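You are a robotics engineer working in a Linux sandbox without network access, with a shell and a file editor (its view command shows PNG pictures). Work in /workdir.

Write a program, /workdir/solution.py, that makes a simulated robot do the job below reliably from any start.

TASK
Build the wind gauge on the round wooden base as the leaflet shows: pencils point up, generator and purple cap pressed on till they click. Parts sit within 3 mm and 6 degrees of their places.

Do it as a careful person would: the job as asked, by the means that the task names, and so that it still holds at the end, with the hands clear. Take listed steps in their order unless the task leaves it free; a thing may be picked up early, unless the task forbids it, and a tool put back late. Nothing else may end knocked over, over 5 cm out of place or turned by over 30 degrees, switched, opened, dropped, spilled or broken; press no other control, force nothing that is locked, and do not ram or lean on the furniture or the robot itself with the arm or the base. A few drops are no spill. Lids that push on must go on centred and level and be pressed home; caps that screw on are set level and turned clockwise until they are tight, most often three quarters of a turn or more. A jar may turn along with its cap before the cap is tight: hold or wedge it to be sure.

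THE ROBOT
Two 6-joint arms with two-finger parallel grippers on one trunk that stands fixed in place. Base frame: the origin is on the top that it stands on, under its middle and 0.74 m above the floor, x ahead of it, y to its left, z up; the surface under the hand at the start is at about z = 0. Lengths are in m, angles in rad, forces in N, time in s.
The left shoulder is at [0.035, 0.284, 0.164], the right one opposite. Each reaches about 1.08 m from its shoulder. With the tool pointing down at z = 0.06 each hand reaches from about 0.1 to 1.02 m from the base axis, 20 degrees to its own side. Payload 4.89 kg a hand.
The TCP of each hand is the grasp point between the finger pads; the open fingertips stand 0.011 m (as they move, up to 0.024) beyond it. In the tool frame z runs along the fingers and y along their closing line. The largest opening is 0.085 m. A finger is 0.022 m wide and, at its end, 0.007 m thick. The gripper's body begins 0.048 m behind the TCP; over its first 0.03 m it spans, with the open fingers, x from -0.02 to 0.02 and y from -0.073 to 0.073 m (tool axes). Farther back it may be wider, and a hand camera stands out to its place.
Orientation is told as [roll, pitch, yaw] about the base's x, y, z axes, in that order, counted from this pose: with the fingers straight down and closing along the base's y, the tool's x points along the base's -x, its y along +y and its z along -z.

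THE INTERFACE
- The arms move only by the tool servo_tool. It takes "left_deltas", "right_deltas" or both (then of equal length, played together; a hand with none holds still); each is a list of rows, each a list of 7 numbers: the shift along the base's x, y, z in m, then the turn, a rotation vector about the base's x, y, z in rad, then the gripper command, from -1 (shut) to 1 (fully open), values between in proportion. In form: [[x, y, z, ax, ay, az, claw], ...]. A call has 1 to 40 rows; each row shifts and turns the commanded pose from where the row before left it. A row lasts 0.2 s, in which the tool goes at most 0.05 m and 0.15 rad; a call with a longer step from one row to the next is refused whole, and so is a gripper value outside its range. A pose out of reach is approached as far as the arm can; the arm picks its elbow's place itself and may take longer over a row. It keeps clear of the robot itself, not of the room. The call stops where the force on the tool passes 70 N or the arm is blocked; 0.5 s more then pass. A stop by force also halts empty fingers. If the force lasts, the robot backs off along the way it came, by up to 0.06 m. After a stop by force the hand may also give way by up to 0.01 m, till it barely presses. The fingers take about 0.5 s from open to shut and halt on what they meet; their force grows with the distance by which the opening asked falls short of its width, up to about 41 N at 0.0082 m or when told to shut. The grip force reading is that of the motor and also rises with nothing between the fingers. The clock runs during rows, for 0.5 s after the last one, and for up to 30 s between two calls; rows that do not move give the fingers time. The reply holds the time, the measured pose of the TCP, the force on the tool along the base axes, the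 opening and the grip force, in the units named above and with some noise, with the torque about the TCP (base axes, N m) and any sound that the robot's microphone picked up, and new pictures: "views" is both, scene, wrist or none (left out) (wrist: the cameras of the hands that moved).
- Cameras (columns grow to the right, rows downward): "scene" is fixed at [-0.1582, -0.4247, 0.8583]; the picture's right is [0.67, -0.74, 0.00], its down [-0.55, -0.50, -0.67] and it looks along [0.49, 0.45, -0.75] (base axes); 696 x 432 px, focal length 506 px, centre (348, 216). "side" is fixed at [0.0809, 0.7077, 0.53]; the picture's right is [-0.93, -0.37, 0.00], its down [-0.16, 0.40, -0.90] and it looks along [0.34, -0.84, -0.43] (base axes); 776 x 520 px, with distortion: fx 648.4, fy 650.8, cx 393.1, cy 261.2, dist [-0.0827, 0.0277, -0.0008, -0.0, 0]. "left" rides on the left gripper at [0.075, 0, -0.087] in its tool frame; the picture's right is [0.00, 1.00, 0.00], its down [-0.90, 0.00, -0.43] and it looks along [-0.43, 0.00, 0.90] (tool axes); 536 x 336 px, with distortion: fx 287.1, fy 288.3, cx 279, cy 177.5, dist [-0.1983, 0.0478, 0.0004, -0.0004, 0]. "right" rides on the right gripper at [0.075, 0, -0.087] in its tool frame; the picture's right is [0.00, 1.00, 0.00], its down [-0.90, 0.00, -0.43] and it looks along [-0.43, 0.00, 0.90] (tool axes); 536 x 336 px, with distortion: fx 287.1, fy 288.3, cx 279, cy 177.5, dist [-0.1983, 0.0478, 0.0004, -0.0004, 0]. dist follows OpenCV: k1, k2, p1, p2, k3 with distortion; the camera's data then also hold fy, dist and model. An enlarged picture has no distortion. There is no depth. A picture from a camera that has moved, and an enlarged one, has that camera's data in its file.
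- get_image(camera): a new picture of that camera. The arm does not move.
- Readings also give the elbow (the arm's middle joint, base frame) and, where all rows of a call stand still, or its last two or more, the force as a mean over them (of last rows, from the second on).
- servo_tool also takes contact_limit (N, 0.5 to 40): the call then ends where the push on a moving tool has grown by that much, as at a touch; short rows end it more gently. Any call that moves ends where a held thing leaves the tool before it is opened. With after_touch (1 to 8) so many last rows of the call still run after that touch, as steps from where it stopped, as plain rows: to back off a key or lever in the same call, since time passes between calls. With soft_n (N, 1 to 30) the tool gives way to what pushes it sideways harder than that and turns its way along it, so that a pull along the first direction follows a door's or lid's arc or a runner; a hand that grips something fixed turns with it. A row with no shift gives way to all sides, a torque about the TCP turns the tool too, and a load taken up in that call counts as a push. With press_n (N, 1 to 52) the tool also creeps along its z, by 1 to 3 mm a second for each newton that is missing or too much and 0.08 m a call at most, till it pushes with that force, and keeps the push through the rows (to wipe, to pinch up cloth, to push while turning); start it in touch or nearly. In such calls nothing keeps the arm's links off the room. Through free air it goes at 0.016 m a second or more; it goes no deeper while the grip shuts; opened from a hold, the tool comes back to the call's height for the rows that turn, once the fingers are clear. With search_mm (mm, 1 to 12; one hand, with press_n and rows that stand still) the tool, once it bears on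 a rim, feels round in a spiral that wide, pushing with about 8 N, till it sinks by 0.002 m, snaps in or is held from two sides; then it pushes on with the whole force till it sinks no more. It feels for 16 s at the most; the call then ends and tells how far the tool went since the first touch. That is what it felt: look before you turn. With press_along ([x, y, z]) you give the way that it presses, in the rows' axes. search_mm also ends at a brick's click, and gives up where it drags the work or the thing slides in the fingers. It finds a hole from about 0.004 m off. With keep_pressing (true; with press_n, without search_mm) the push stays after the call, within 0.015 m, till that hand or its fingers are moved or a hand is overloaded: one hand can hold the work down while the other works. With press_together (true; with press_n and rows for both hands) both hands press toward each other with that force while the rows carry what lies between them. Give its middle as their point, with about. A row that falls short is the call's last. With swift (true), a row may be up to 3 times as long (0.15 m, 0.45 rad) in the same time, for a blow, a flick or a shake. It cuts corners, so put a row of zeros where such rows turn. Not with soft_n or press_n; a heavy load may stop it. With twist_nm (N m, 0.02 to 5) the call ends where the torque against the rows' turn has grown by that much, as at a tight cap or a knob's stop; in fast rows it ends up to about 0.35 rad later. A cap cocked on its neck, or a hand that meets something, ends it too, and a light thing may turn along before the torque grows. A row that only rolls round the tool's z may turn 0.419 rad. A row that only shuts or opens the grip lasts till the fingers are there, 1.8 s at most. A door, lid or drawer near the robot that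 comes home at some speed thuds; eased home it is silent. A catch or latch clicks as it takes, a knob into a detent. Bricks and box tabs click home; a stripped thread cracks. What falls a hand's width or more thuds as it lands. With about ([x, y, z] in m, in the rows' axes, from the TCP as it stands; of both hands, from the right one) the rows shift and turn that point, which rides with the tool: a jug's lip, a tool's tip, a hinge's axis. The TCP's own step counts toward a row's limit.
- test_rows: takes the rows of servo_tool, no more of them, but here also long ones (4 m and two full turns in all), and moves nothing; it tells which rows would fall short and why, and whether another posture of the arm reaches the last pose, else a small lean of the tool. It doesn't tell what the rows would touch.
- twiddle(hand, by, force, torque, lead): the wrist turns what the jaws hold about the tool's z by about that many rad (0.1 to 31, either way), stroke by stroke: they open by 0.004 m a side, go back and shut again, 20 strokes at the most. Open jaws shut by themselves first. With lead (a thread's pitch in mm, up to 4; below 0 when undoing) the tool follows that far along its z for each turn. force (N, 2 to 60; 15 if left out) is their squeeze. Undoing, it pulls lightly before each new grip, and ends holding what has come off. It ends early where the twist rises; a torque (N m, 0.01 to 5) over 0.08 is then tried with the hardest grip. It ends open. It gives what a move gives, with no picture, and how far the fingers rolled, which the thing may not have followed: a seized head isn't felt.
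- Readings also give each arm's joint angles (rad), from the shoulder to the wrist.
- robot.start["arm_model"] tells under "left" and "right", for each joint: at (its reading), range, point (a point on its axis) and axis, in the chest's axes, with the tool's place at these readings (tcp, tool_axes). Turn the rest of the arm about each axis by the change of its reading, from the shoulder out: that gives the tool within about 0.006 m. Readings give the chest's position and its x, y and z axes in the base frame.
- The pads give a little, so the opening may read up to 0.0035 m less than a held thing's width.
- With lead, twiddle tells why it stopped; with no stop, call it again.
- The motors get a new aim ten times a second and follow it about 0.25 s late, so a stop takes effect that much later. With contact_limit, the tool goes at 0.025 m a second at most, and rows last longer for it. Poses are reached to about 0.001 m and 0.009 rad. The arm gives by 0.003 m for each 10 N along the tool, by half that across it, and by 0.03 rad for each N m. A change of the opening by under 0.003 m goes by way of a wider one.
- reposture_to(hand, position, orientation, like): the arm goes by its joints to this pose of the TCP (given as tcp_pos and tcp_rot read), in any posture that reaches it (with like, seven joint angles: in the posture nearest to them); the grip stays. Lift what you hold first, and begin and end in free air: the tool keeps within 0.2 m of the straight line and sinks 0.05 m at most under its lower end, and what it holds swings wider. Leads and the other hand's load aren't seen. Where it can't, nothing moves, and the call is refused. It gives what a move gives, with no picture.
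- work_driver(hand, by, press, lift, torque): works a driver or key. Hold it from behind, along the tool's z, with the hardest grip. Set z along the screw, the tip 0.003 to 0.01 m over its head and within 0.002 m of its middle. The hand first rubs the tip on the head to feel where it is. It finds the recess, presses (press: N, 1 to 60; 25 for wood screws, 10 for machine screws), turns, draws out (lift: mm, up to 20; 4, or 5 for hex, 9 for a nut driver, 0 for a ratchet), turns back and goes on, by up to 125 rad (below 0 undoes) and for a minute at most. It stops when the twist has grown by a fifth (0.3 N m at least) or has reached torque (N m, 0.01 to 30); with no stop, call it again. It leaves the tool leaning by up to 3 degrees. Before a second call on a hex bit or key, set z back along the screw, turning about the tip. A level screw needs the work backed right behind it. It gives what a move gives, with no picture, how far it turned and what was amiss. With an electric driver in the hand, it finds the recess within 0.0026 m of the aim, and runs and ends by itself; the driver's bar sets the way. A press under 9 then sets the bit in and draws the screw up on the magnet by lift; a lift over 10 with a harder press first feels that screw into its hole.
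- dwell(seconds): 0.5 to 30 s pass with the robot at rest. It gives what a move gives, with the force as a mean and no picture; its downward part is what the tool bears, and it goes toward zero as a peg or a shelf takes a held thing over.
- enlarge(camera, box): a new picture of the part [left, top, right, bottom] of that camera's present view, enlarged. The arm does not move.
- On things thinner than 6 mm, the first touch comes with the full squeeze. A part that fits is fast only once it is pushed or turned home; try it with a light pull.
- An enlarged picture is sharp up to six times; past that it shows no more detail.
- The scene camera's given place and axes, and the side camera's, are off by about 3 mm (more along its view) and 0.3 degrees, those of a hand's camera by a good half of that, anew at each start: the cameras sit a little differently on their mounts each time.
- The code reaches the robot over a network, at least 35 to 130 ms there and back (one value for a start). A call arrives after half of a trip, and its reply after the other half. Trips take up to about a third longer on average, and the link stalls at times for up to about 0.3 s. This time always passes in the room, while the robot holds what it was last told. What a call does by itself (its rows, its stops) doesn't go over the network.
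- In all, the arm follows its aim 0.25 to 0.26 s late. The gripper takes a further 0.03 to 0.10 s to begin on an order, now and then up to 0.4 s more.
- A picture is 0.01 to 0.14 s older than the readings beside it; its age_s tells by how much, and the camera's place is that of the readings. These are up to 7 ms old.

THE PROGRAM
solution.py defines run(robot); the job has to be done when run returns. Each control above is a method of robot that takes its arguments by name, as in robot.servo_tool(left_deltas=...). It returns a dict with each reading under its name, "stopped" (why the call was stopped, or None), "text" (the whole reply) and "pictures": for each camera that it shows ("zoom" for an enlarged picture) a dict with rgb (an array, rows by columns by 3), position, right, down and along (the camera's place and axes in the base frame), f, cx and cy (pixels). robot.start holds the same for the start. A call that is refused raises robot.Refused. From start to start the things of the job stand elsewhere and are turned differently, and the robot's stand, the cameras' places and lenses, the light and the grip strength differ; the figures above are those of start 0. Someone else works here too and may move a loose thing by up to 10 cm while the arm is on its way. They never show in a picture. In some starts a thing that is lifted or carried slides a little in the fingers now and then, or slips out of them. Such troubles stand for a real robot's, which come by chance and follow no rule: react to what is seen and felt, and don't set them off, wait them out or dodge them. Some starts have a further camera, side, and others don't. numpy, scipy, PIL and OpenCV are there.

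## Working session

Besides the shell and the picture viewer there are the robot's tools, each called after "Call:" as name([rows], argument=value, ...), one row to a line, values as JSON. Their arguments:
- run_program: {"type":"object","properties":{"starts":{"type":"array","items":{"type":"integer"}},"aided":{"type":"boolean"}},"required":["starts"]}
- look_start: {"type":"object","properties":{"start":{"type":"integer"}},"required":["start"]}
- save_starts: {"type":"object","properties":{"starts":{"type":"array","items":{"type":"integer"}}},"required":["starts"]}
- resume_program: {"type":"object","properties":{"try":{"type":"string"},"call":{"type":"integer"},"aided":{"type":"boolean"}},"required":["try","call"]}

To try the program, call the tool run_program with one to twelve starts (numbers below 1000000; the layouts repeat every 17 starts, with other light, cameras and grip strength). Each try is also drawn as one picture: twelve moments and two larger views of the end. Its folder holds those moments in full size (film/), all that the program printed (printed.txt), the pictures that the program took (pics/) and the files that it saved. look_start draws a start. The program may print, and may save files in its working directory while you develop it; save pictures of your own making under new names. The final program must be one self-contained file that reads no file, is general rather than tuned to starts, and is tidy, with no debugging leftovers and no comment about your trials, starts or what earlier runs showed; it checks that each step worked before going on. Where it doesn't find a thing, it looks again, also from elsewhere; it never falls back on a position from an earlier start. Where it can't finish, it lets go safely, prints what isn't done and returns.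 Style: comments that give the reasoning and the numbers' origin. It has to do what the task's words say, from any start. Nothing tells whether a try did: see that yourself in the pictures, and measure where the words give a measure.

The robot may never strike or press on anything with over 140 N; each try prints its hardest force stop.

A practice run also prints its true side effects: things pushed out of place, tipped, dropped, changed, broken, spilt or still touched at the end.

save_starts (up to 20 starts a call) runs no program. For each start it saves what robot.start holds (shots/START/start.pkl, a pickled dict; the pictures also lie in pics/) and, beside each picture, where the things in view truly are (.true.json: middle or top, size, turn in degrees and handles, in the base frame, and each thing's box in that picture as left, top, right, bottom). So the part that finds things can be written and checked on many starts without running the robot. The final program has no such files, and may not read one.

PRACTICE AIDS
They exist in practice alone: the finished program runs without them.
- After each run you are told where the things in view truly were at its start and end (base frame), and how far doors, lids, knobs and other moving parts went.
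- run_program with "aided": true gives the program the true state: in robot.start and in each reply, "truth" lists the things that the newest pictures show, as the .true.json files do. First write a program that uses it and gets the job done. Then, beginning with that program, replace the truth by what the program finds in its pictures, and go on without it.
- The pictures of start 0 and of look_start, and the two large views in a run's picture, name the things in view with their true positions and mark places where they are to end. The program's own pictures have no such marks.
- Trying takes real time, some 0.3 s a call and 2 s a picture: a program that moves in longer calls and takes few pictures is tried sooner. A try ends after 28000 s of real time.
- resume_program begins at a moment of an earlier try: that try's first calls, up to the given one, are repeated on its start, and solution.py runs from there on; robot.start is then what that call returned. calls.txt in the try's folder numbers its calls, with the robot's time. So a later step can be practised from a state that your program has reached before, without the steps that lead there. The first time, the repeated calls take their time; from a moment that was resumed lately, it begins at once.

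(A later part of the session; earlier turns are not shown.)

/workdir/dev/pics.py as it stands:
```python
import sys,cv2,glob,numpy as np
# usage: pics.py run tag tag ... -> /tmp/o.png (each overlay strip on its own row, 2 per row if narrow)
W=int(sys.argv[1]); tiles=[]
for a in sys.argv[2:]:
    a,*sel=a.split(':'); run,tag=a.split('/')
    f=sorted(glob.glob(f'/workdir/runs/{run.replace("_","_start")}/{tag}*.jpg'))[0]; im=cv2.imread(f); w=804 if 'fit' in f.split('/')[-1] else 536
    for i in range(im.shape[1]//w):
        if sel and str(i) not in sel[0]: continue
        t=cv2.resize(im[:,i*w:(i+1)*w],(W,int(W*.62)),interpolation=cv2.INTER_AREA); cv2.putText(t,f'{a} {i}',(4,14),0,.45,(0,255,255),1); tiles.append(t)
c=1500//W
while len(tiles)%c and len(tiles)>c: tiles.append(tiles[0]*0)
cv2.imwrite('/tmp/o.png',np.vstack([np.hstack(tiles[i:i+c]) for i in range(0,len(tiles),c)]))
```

```bash
cd /workdir && python dev/pics.py 1600 028_47/fit172_94 028_47/fit199_96 028_47/fit204_98; sed -n 1,349p src/50_rig.py
```

```text
# --------------------------------------------------------------------------------------------
# Moving the arms

def other(hand):
    return HANDS[hand == "left"]


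def line(start, end, step=0.01):
    """Poses along the straight way from start to end, without the start."""
    way = difference(start, end)
    count = int(np.ceil(max(length(way[:3]) / step, length(way[3:]) / (4 * step), 1e-6)))
    return [moved(start, way * i / count) for i in range(1, count + 1)]


def sweep(start, end):
    """Postures on the straight way between two."""
    return np.linspace(start, end, int(effort(end - start) / 0.018) + 2)


def effort(changes):
    """Roughly how far the hand goes for changes of the joints: each counts by its lever."""
    return length(changes * np.array([0.6, 0.6, 0.5, 0.3, 0.25, 0.1]))


class Rig:
    """Both arms with their readings, their paths through the room and their cameras."""
    MARGIN = 0.02  # kept on the way, since the arms lag and cut corners
    LEAST = 0.004  # kept where they stop
    IDLE_OPENING = 0.044  # the widest that the balls round a hand take in

    def __init__(self, robot, world):
        self.robot, self.world, self.reading = robot, world, robot.start
        self.arms = {hand: Arm(robot.start, hand) for hand in HANDS}
        self.claws = dict.fromkeys(HANDS, 2 * self.IDLE_OPENING / FULL_OPENING - 1)
        self.loads = dict.fromkeys(HANDS)  # (thing, its pose in the tool frame)
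        self.mounts = {hand: inverse(self.pose(hand)) @ camera_frame(robot.start["pictures"][hand])
                       for hand in HANDS}
        self.mount_errors = {hand: np.eye(4) for hand in HANDS}
        self.clicks = 0  # heard so far
        self.tried = {hand: [] for hand in HANDS}  # the postures planned for the present step so far
        self.random = np.random.default_rng(0)

    # Readings

    def pose(self, hand):
        axes = Rotation.from_euler("xyz", self.reading[hand + "_tcp_rot"]).as_matrix()
        return frame(axes @ TOOL_DOWN, self.reading[hand + "_tcp_pos"])

    def posture(self, hand):
        return np.delete(self.reading[hand + "_joint angles"], 2)

    def opening(self, hand):
        return self.reading[hand + "_opening"]

    def outline(self, hand):
        """What of an arm can hide things: its hand's pose and opening, and the balls round its links."""
        centres, radii = self.arms[hand].balls(self.posture(hand))
        return self.pose(hand), self.opening(hand), centres[0, Arm.LINKS], radii[Arm.LINKS]

    def listen(self, reply):
        self.clicks += "snap" in str(reply.get("heard"))
        return reply

    def note(self, reading):
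        """Keep a reading; what the hands hold goes along with them."""
        self.reading = self.listen(reading)
        for hand, load in self.loads.items():
            if load:
                load[0].pose = self.pose(hand) @ load[1]

    def rest(self):
        self.note(self.robot.dwell(seconds=0.5))

    def check_load(self, hand):
        """Fingers that shut all the way have lost their part: the thinnest hold is 4 mm wide."""
        if self.loads[hand] and self.opening(hand) < 1.5 * MM:
            (part, _), self.loads[hand] = self.loads[hand], None
            if not self.loads[other(hand)]:
                self.world.forget(part)
            raise Setback(f"the {part.kind.name} slipped out of the {hand} hand")

    # Plain moves

    def play(self, hand, poses, pause=0, **options):
        """Take a hand through the poses, a row for each. Tells why it stopped early, if it did."""
        poses = [self.pose(hand), *poses]
        steps = [difference(*pair) for pair in zip(poses, poses[1:])] + [np.zeros(6)] * pause
        rows = [[*map(float, step), self.claws[hand]] for step in steps]
        for first in range(0, len(rows), 40):
            self.note(self.robot.servo_tool(**{hand + "_deltas": rows[first:first + 40]}, **options))
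            self.check_load(hand)
            if self.reading["stopped"] or "out of reach" in self.reading["text"]:
                return self.reading["stopped"] or "out of reach"
        return None

    def glide(self, hand, pose, step=0.01, wait=0, **options):
        """A straight move, by so much a row, after some rows at rest.

        With soft_n the arm lands within 0.3 mm, against 1 mm without; at 30 N it never gives way.
        """
        now = self.pose(hand)
        return self.play(hand, [now] * wait + line(now, pose, step), pause=1, soft_n=30, **options)

    def feel_to(self, hand, pose, step=0.004, wait=0):
        """A slow straight move that ends at a touch. Tells whether it got there."""
        return not self.glide(hand, pose, step, wait, contact_limit=5)

    def trim(self, hand, pose, way, point, tolerance):
        """Bring a hand onto the line through a pose, until a point that rides with it is within tolerance.

        Rows that press land within 0.1 mm sideways; at 1 N the hand creeps on by 0.3 mm a row.
        """
        for _ in range(3):
            now = self.pose(hand)
            miss = carry(now @ inverse(pose), point) - point
            if length(np.cross(miss, way)) < tolerance and length(difference(now, pose)[3:]) < 0.6 * DEG:
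                break
            self.play(hand, line(now, moved(pose, way * (miss @ way))), pause=1,
                      press_n=1, press_along=list(map(float, way)))

    def press(self, hand, way, force, most):
        """Push along a way with a force until the hand sinks no more, or has sunk by the most."""
        start, sunk = self.pose(hand)[:3, 3], [-1.0, 0.0]
        while sunk[-2] + 0.3 * MM < sunk[-1] < most:
            stopped = self.play(hand, [], pause=6, press_n=force, press_along=list(map(float, way)))
            sunk.append(most if stopped else (self.pose(hand)[:3, 3] - start) @ way)

    def withdraw(self, hand, way, least=0.02):
        """Move straight along a way, at least so far, until the arm is in the clear."""
        poses = [moved(self.pose(hand), way * (least + more)) for more in np.arange(8) * 0.015]
        gaps = self.clearance(hand, self.arms[hand].joints(poses), self.obstacles(), self.posture(other(hand)))
        return self.glide(hand, poses[np.argmax(np.minimum(gaps, 3 * self.LEAST))])

    def order_fingers(self, hand, opening):
        """Set the opening that the next rows ask for."""
        self.claws[hand] = float(np.clip(2 * opening / FULL_OPENING - 1, -1, 1))

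    def set_fingers(self, hand, opening):
        self.order_fingers(hand, opening)
        self.play(hand, [], pause=3)

    # Clearance

    def balls(self, hand, postures):
        """The balls round an arm and round what it holds."""
        centres, radii = self.arms[hand].bulk(postures)
        if not self.loads[hand]:
            return centres, radii
        thing, held = self.loads[hand]
        middles = self.arms[hand].tool(postures) @ np.r_[carry(held, thing.shape.middle), 1]
        return (np.concatenate([centres, middles[:, None, :3]], 1),
                np.r_[radii, length(thing.shape.half)])

    def obstacles(self, without=()):
        held = [load[0] for load in self.loads.values() if load]
        return Boxes(self.world.boxes([*held, *without]))

    def clearance(self, hand, postures, obstacles, beside=None, at_work=False):
        """For each posture, the least gap to the room, the arm itself and the other arm.

        Unless postures of the other arm are given beside, only its base counts. A hand at work
        is checked against the room more finely elsewhere.
        """
        postures = np.reshape(postures, (-1, 6))
        gaps = np.full(len(postures), -1.0)
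        valid = ~np.isnan(postures[:, 0])
        if valid.any():
            centres, radii = self.balls(hand, postures[valid])
            bare = len(Arm.BULK)
            own = self.arms[hand].own_clearance(centres[:, :bare], radii[:bare])
            # The shoulder has no choice but to swing a few millimetres over the bench's things.
            far, reach = centres[:, Arm.COLUMN.stop:], radii[Arm.COLUMN.stop:]
            room = np.minimum(obstacles.distance(far), far[..., 2] - MAT_TOP) - reach
            room[:, :Arm.SHOULDER_BALLS] += 2 * self.MARGIN
            if at_work:
                room = room[:, :bare + Arm.HAND.start - Arm.COLUMN.stop]
            near, sizes = self.balls(other(hand), self.posture(other(hand)) if beside is None else beside)
            part = Arm.COLUMN if beside is None else slice(None)
            between = ball_gap((centres, radii), pooled(near[:, part], sizes[part]))
            gaps[valid] = np.min([own, room.min(1), between], 0)
        return gaps

    def standoffs(self, hand, ways, obstacles):
        """For each way, given as poses back from a hold: the first that is in the clear, and a cost."""
        postures = self.arms[hand].joints(ways).reshape(*ways.shape[:2], 6)
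        costs, found = self.strain(hand, postures[:, 0]), np.full(len(ways), -1)
        least = self.clearance(hand, postures[:, 0], obstacles, at_work=True)
        for index in range(1, ways.shape[1]):
            smooth = np.abs(postures[:, index] - postures[:, 0]).max(1) < 1
            open_ = np.flatnonzero((found < 0) & (least > self.LEAST) & smooth)
            found[open_[self.clearance(hand, postures[open_, index], obstacles) > 2 * self.LEAST]] = index - 1
        return found, np.where(found >= 0, costs + 0.1 * found + 0.008 / np.maximum(least, 1e-6), np.inf)

    def strain(self, hand, postures):
        """A cost that grows as the joints near their limits, or a posture that has been tried already."""
        spare = np.minimum(postures - Arm.LIMITS[:, 0], Arm.LIMITS[:, 1] - postures)
        alike = sum(np.exp(-(effort(postures - tried) / 0.25) ** 2) for tried in self.tried[hand])
        return np.nan_to_num(np.sum(0.02 / (spare + 0.01), -1) + 1.5 * alike, nan=np.inf)

    def mark_tried(self, hand, pose):
        self.tried[hand].append(self.arms[hand].joints(pose)[0])

    def sight_gap(self, hand, postures, sights, part=slice(None)):
        """For each posture, how far an arm keeps from the lines of sight (eye, spot)."""
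        if not len(sights):
            return np.ones(len(postures))
        points = np.concatenate([np.linspace(eye, spot, 10)[2:] for eye, spot in sights])
        centres, radii = self.arms[hand].balls(postures)
        return ball_gap((centres[:, part], radii[part]), (points[None], np.zeros(len(points))))

    # Paths

    def route(self, hand, start, goal, beside, margin):
        """A clear path as a list of postures, or None. Trees of paths grow from both ends till they meet."""
        arm, obstacles, ends = self.arms[hand], self.obstacles(), np.array([start, goal])
        if self.clearance(hand, goal, obstacles, beside, at_work=True)[0] < 0:
            return None
        gaps = self.clearance(hand, ends, obstacles, beside)

        def advance(origin, target):
            """How far the straight way is clear. A tight end may be left or neared by degrees."""
            postures = sweep(origin, target)
            needed = np.min(gaps - 0.002 + 0.1 * effort(postures[:, None] - ends), 1, initial=margin)
            for first in range(1, len(postures), 16):
                some = slice(first, first + 16)
                blocked = self.clearance(hand, postures[some], obstacles, beside) < needed[some]
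                if blocked.any():
                    return postures[max(first + np.argmax(blocked) - 2, 0)]
            return target

        def grow(tree, target):
            path = tree[np.argmin(effort([path[-1] for path in tree] - target))]
            tree.append([*path, advance(path[-1], target)])
            return tree[-1]

        # The first targets are the other end and the ends lifted; then chance takes over.
        tools, trees = arm.tool(ends), ([[start]], [[goal]])
        targets = np.concatenate([ends[::-1]] + [arm.joints(lifted) for rise in (0.04, 0.1, 0.18)
                                                 for lifted in (shift(z=rise) @ tools, tools @ shift(z=-rise))])
        for count in range(400 if margin < self.MARGIN else 100):
            mine, theirs = trees[count % 2], trees[1 - count % 2]
            target = targets[count] if count < len(targets) else np.nan * start
            if np.isnan(target).any():
                target = self.random.normal(mine[self.random.integers(len(mine))][-1], 0.4)
            paths = [grow(mine, np.clip(target, *(Arm.LIMITS + (0.1, -0.1)).T))]
            paths.insert(1 - count % 2, grow(theirs, paths[0][-1]))
            if paths[0][-1] is paths[1][-1]:
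                path, short = paths[0] + paths[1][-2::-1], [start]
                while path:  # skip the stops that aren't needed
                    skip = next((i for i in range(len(path) - 1, 0, -1) if advance(short[-1], path[i]) is path[i]), 0)
                    short, path = [*short, path[skip]], path[skip + 1:]
                return short
        return None

    def follow(self, hand, path):
        """Drive along a path of postures, at up to 0.03 m and 0.12 rad a row."""
        arm, poses = self.arms[hand], []
        for start, end in zip(path, path[1:]):
            fine = arm.tool(np.linspace(start, end, 41))
            steps = np.array([difference(*pair) for pair in zip(fine, fine[1:])])
            rows = np.r_[0, np.cumsum(np.max([length(steps[:, :3]) / 0.03, length(steps[:, 3:]) / 0.12,
                                              np.full(40, np.abs(end - start).max() / 40 / 0.13)], 0))]
            # Two rows at rest in each corner let the lagging arm catch up.
            marks = np.r_[np.linspace(0, rows[-1], int(rows[-1]) + 2)[1:], rows[-1], rows[-1]]
            shares = np.interp(marks, rows, np.linspace(0, 1, 41))
            poses += list(arm.tool(start + shares[:, None] * (end - start)))
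        stopped = self.play(hand, poses)
        miss = difference(self.pose(hand), poses[-1])
        if length(miss[:3]) > 0.012 or length(miss[3:]) > 0.06:
            raise Setback(f"the {hand} arm fell short of its goal: {stopped}")

    def retreats(self, hand, now):
        """Postures with the hand well above the bench and pointing down, nearest to a given one first."""
        bends = (-0.6, 1.85), (-0.6, 2.25), (-0.3, 1.85), (-0.3, 2.25), (0, 1.6), (0, 1.95), (0.3, 1.3), (0.3, 1.6)
        postures = np.array([(pan * DEG, lift, elbow, lift + elbow, np.pi / 2, now[5])
                             for pan in range(-120, 76, 15) for lift, elbow in bends])
        gaps = self.clearance(hand, postures, self.obstacles())
        order = np.argsort(effort(postures - now) - 5 * np.minimum(gaps, 0.06))
        return postures[order[gaps[order] > self.MARGIN]]

    def aside(self, hand, busy, sights=()):
        """A posture that leaves room for the other arm's postures and its lines of sight, or None."""
        postures = np.r_[[self.posture(hand)], self.retreats(hand, self.posture(hand))]
        gaps = ball_gap(self.balls(hand, postures), pooled(*self.balls(other(hand), busy)))
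        in_sight = self.sight_gap(hand, postures, sights) < 0.005
        for fit in (gaps > 1.5 * self.MARGIN) & ~in_sight, gaps > 1.5 * self.MARGIN, gaps > self.LEAST:
            if fit.any():
                return postures[np.argmax(fit)]
        return None

    def travel(self, goals, still=None):
        """Take both arms to their goal postures, one after the other. Tells whether there is a way."""
        orders = [[(hand, goals[hand]) for hand in order] for order in (list(goals), list(goals)[::-1])]
        for (first, goal), then in list(orders):  # or one steps back while the other passes
            step_back = self.aside(first, sweep(self.posture(then[0]), then[1])[::4])
            if step_back is not None and first != still:
                orders.append([(first, step_back), then, (first, goal)])
        for margin, order in itertools.product((self.MARGIN, 2 * self.LEAST), orders):
            now, paths = {hand: self.posture(hand) for hand in HANDS}, []
            for hand, goal in order:
                if np.abs(goal - now[hand]).max() > 0.004:
                    paths.append((hand, self.route(hand, now[hand], goal, now[other(hand)], margin)))
                    if paths[-1][1] is None:
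                        break
                    now[hand] = goal
            else:
                for hand, path in paths:
                    self.follow(hand, path)
                return True
        return False

    def try_to_go(self, hand, pose, later):
        """Take a hand to a pose, with the other arm out of the way of that and of the later poses."""
        postures = self.arms[hand].joints([pose, *later])
        aside = None if np.isnan(postures).any() else self.aside(other(hand), postures)
        return aside is not None and self.travel({other(hand): aside, hand: postures[0]})

    def go(self, hand, pose, later=()):
        if not self.try_to_go(hand, pose, later):
            raise Setback(f"there is no clear way for the {hand} hand")

    def make_room(self, hand, poses):
        """Take the other arm aside, should it be in the way of a hand's poses."""
        idle, postures = other(hand), self.arms[hand].joints(poses)
        if not self.clearance(idle, self.posture(idle), self.obstacles(), postures)[0] > self.LEAST:
            self.go(hand, self.pose(hand), poses)

    # Cameras

    def aim(self, hand, spot, way, distance, roll):
        """The tool pose whose camera sees the spot from that way, above the open fingers' tips."""
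        sight = self.mounts[hand][:3, :3] @ unit([0, -0.22, 1])
        axes = swing(-Z, -way) @ turn(Z, roll) @ swing(TOOL_DOWN @ sight, -Z) @ frame(TOOL_DOWN)
        return shift(*(spot + distance * way)) @ axes @ shift(*-self.mounts[hand][:3, 3])

    def snap(self, hand, points=None):
        """An enlarged picture that takes in the points as far as the camera sees them, or all it sees."""
        lens = self.robot.start["pictures"][hand]
        low, high = np.zeros(2), np.array(lens["rgb"].shape[1::-1])
        if points is not None:
            pixels = lens_pixels(lens, carry(inverse(self.pose(hand) @ self.mounts[hand]), points))
            first, last = np.clip([pixels.min(0), pixels.max(0)], 0, high)
            half = np.maximum((last - first) / 2, high / 12)  # six times is the sharpest
            middle = np.clip((first + last) / 2, half, high - half)
            low, high = middle - half, middle + half
        reply = self.listen(self.robot.enlarge(camera=hand, box=[round(v) for v in (*low, *high)]))
        return View(reply["pictures"]["zoom"], hand, self.mounts[hand], self.mount_errors[hand], list(map(self.outline, HANDS)))

Traceback (most recent call last):
  File "/workdir/dev/pics.py", line 11, in <module>
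    while len(tiles)%c and len(tiles)>c: tiles.append(tiles[0]*0)
          ~~~~~~~~~~^~
ZeroDivisionError: integer modulo by zero
```

View /tmp/o.png

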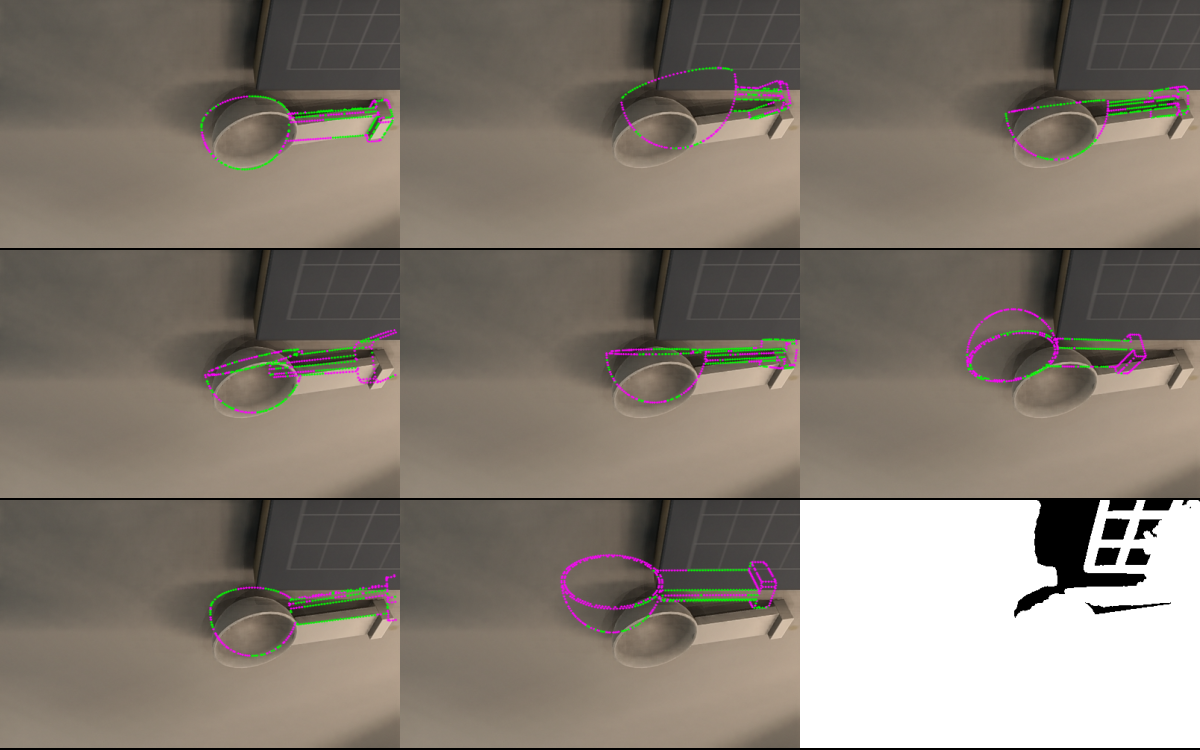

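```bash
cd /workdir && cat dev/pics.py; python dev/pics.py 1200 028_47/fit172_94 028_47/fit199_96 028_47/fit204_98
```

```text
import sys,cv2,glob,numpy as np
# usage: pics.py run tag tag ... -> /tmp/o.png (each overlay strip on its own row, 2 per row if narrow)
W=int(sys.argv[1]); tiles=[]
for a in sys.argv[2:]:
    a,*sel=a.split(':'); run,tag=a.split('/')
    f=sorted(glob.glob(f'/workdir/runs/{run.replace("_","_start")}/{tag}*.jpg'))[0]; im=cv2.imread(f); w=804 if 'fit' in f.split('/')[-1] else 536
    for i in range(im.shape[1]//w):
        if sel and str(i) not in sel[0]: continue
        t=cv2.resize(im[:,i*w:(i+1)*w],(W,int(W*.62)),interpolation=cv2.INTER_AREA); cv2.putText(t,f'{a} {i}',(4,14),0,.45,(0,255,255),1); tiles.append(t)
c=1500//W
while len(tiles)%c and len(tiles)>c: tiles.append(tiles[0]*0)
cv2.imwrite('/tmp/o.png',np.vstack([np.hstack(tiles[i:i+c]) for i in range(0,len(tiles),c)]))
```

View /tmp/o.png

```text
read_image /tmp/o.png failed: ret.returncode=1, ret.stderr=b'convert: the picture is 1200x4464 pixels; each side may be at most 4096\n'
```

```bash
cd /workdir && python dev/pics.py 500 028_47/fit172_94 028_47/fit199_96 028_47/fit204_98
```

```text
(no output)
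```

View /tmp/o.png

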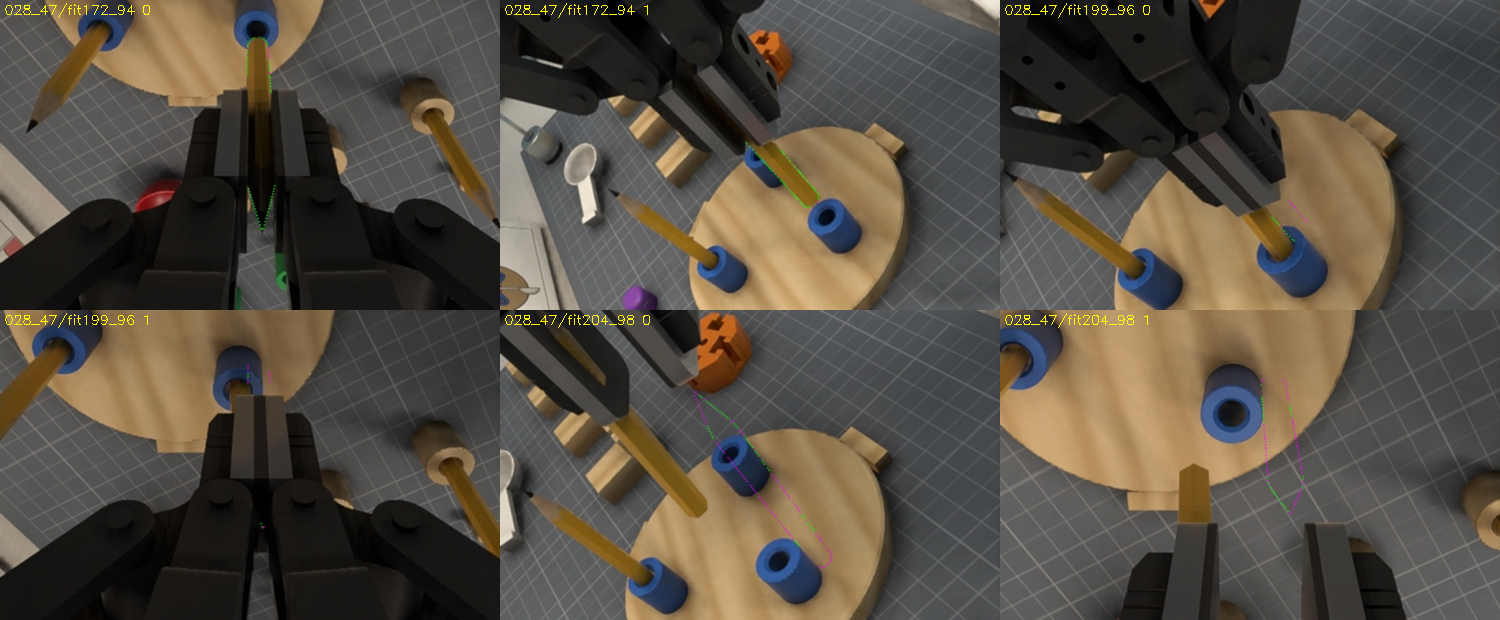

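```bash
cd /workdir && for f in $(grep -l "slipped" runs/02[3-8]*/log.txt); do echo "== $f"; grep -v TEXT $f | grep -B3 -A2 "slipped" | cut -c1-190 | head -14; done 2>&1 | head -150
```

```text
== runs/023_start21/log.txt
   #539 t1064.5 r 7r d[ 0.  0. 60.] c-1.00 {'soft_n': 30} -> [ 182.6 -106.6   91.8] F[0.4, 0.8, 0.0] op33.5 
 > bring
   #540 t1066.1 r 27r d[170.49 -11.18 117.5 ] c-1.00 {} -> [ 231.6 -113.9  127.9] F[0.5, -0.6, 0.0] op0.0 stopped in row 5 (right hand): the held thing left the tool; the commanded pose is n
  SETBACK the scoop slipped out of the right hand
 > scan
   #541 t1068.6 l 9r d[-27.89 -57.69 -47.02] c0.04 {} -> [131.2 -73.7 243.1] F[-0.21, 0.29, 0.3] op44.5 
--
   #592 t1217.1 r 9r d[  0.9    1.45 -30.41] c-0.01 {'soft_n': 30, 'contact_limit': 5} -> [165.4 -34.7  25. ] F[0.8, 0.0, -0.5] op41.9 
   #593 t1218.7 r 3r d[0. 0. 0.] c-1.00 {} -> [165.5 -34.4  26. ] F[-0.9, -0.11, 1.95] op31.1 
   #594 t1220.1 r 7r d[ 0.  0. 60.] c-1.00 {'soft_n': 30} -> [165.5 -34.5  48.4] F[-0.6, 0.3, 0.1] op0.0 stopped in row 4 (right hand): the held thing left the tool; the commanded pose is no
  SETBACK the scoop slipped out of the right hand
 > scan
   #595 t1223.4 l 13r d[-55.83 -39.2  -91.  ] c0.04 {} -> [306.8  54.7 201.7] F[-0.05, -0.32, -0.14] op44.3 
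--
== runs/023_start30/log.txt
   #620 t1220.8 l 9r d[  0.61  -0.6  -30.32] c-0.48 {'soft_n': 30, 'contact_limit': 5} -> [ 224.4 -264.6   26.6] F[-0.9, -0.1, -0.2] op21.8 
   #621 t1222.2 l 3r d[0. 0. 0.] c-1.00 {} -> [ 224.3 -264.6   26.6] F[0.14, -0.17, -0.1] op14.1 
   #622 t1224.3 l 7r d[ 0.  0. 60.] c-1.00 {'soft_n': 30} -> [ 224.  -264.7   86.5] F[-0.2, -0.5, -0.2] op0.0 stopped in row 7 (left hand): the held thing left the tool; the commanded pose i
  SETBACK the scoop slipped out of the left hand
 > scan
   #623 t1227.5 l 9r d[ 20.5   47.72 157.73] c0.04 {} -> [ 244.3 -216.6  242.8] F[-0.19, 0.26, 0.16] op43.9 
== runs/023_start33/log.txt
 > bring
   #776 t1613.4 r 15r d[ 279.55 -195.81   -0.28] c0.04 {} -> [ 433.9 -181.4  291.4] F[-0.03, -0.14, -0.42] op43.9 
   #777 t1616.0 l 33r d[-117.74 -280.46  106.74] c-1.00 {} -> [389.6 263.1 212.8] F[1.0, -0.2, -0.3] op0.0 stopped in row 11 (left hand): the held thing left the tool; the commanded pose is 
  SETBACK the scoop slipped out of the left hand
 > scan
   #778 t1621.8 l 25r d[-42.11 -90.84  -6.6 ] c0.04 {} -> [348.1 173.1 206.5] F[0.24, -0.21, -0.41] op44.0 
--
 > put_down
   #799 t1673.2 r 16r d[ -73.24 -266.25  200.38] c0.04 {} -> [  81.5 -250.2  492.7] F[-0.32, -0.1, 0.07] op43.9 
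   #800 t1676.4 l 40r d[-137.31 -414.79   47.73] c-1.00 {} -> [471.8 166.1 270.2] F[-1.0, 0.6, 0.4] op0.0 stopped in row 13 (left hand): the held thing left the tool; the commanded pose is n
  SETBACK the scoop slipped out of the left hand
 > scan
   #801 t1680.8 l 18r d[ -3.5  -69.63 -27.79] c0.04 {} -> [469.   97.4 241.5] F[0.02, -0.34, -0.04] op44.0 
== runs/028_start35/log.txt
   #611 t1216.7 l 7r d[27.21 33.98 41.29] c-0.48 {'soft_n': 30} -> [426.2 404.6 170.9] F[-0.1, 0.0, -0.2] op22.0 
 > bring
   #612 t1224.4 r 40r d[-55.66 -81.65  90.46] c-1.00 {} -> [394.9 274.1 207.5] F[-0.5, -0.2, -0.8] op0.0 stopped in row 34 (right hand): the held thing left the tool; the commanded pose is n
  SETBACK the scoop slipped out of the right hand
 > scan
   #613 t1227.0 r 9r d[  -7.73 -177.53   -6.31] c0.04 {} -> [386.4  98.8 202.6] F[-0.3, -0.37, -0.12] op44.2 
== runs/028_start39/log.txt
   #536 t1084.9 l 3r d[0. 0. 0.] c-1.00 {} -> [205.5 289.1  47.1] F[-0.06, 0.15, 0.29] op34.1 
   #537 t1086.3 l 4r d[ 0.  0. 12.] c-1.00 {'soft_n': 30, 'contact_limit': 5} -> [205.4 289.2  58.6] F[0.1, -0.2, -0.4] op34.1 
   #538 t1088.1 l 6r d[ 0.  0. 50.] c-1.00 {'soft_n': 30} -> [205.4 288.8 109.2] F[-0.4, -0.7, 0.6] op0.0 
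  SETBACK the scoop slipped out of the left hand
 > scan
   #539 t1093.8 l 25r d[202.72 466.27  92.69] c0.04 {} -> [407.6 755.2 201.8] F[0.02, 0.32, 0.25] op43.8 
== runs/028_start43/log.txt
   #104 t245.3 r 8r d[ 0.  0. 65.] c-1.00 {'soft_n': 30} -> [379.7 319.7 159.2] F[0.3, -0.4, 0.4] op8.0 
 > bring
   #105 t247.7 r 19r d[  -8.73 -115.7   -30.34] c-1.00 {} -> [490.1 245.2 198.2] F[0.5, 0.3, -0.6] op0.0 stopped in row 9 (right hand): the held thing left the tool; the commanded pose is no
  SETBACK the pencil slipped out of the right hand
 > scan
   #106 t252.6 r 20r d[ 111.44 -381.27    3.09] c0.04 {} -> [ 603.1 -135.9  201.1] F[0.2, -0.39, -0.21] op44.8 
== runs/028_start49/log.txt
   #534 t1054.2 l 3r d[0. 0. 0.] c-1.00 {} -> [ 272.  -296.6   45.3] F[-0.12, -0.03, 0.19] op31.3 
   #535 t1055.7 l 5r d[ 0.  0. 12.] c-1.00 {'soft_n': 30, 'contact_limit': 5} -> [ 272.  -296.4   57.6] F[-1.2, -0.1, 0.8] op31.3 
   #536 t1057.3 l 5r d[ 0.  0. 35.] c-1.00 {'soft_n': 30} -> [ 272.  -296.2   92.2] F[-0.3, -0.5, -0.2] op0.2 
  SETBACK the scoop slipped out of the left hand
 > scan
   #537 t1065.2 l 36r d[237.62 301.98 109.09] c0.04 {} -> [509.9   6.1 201.8] F[-0.08, 0.54, 0.13] op43.6 
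```

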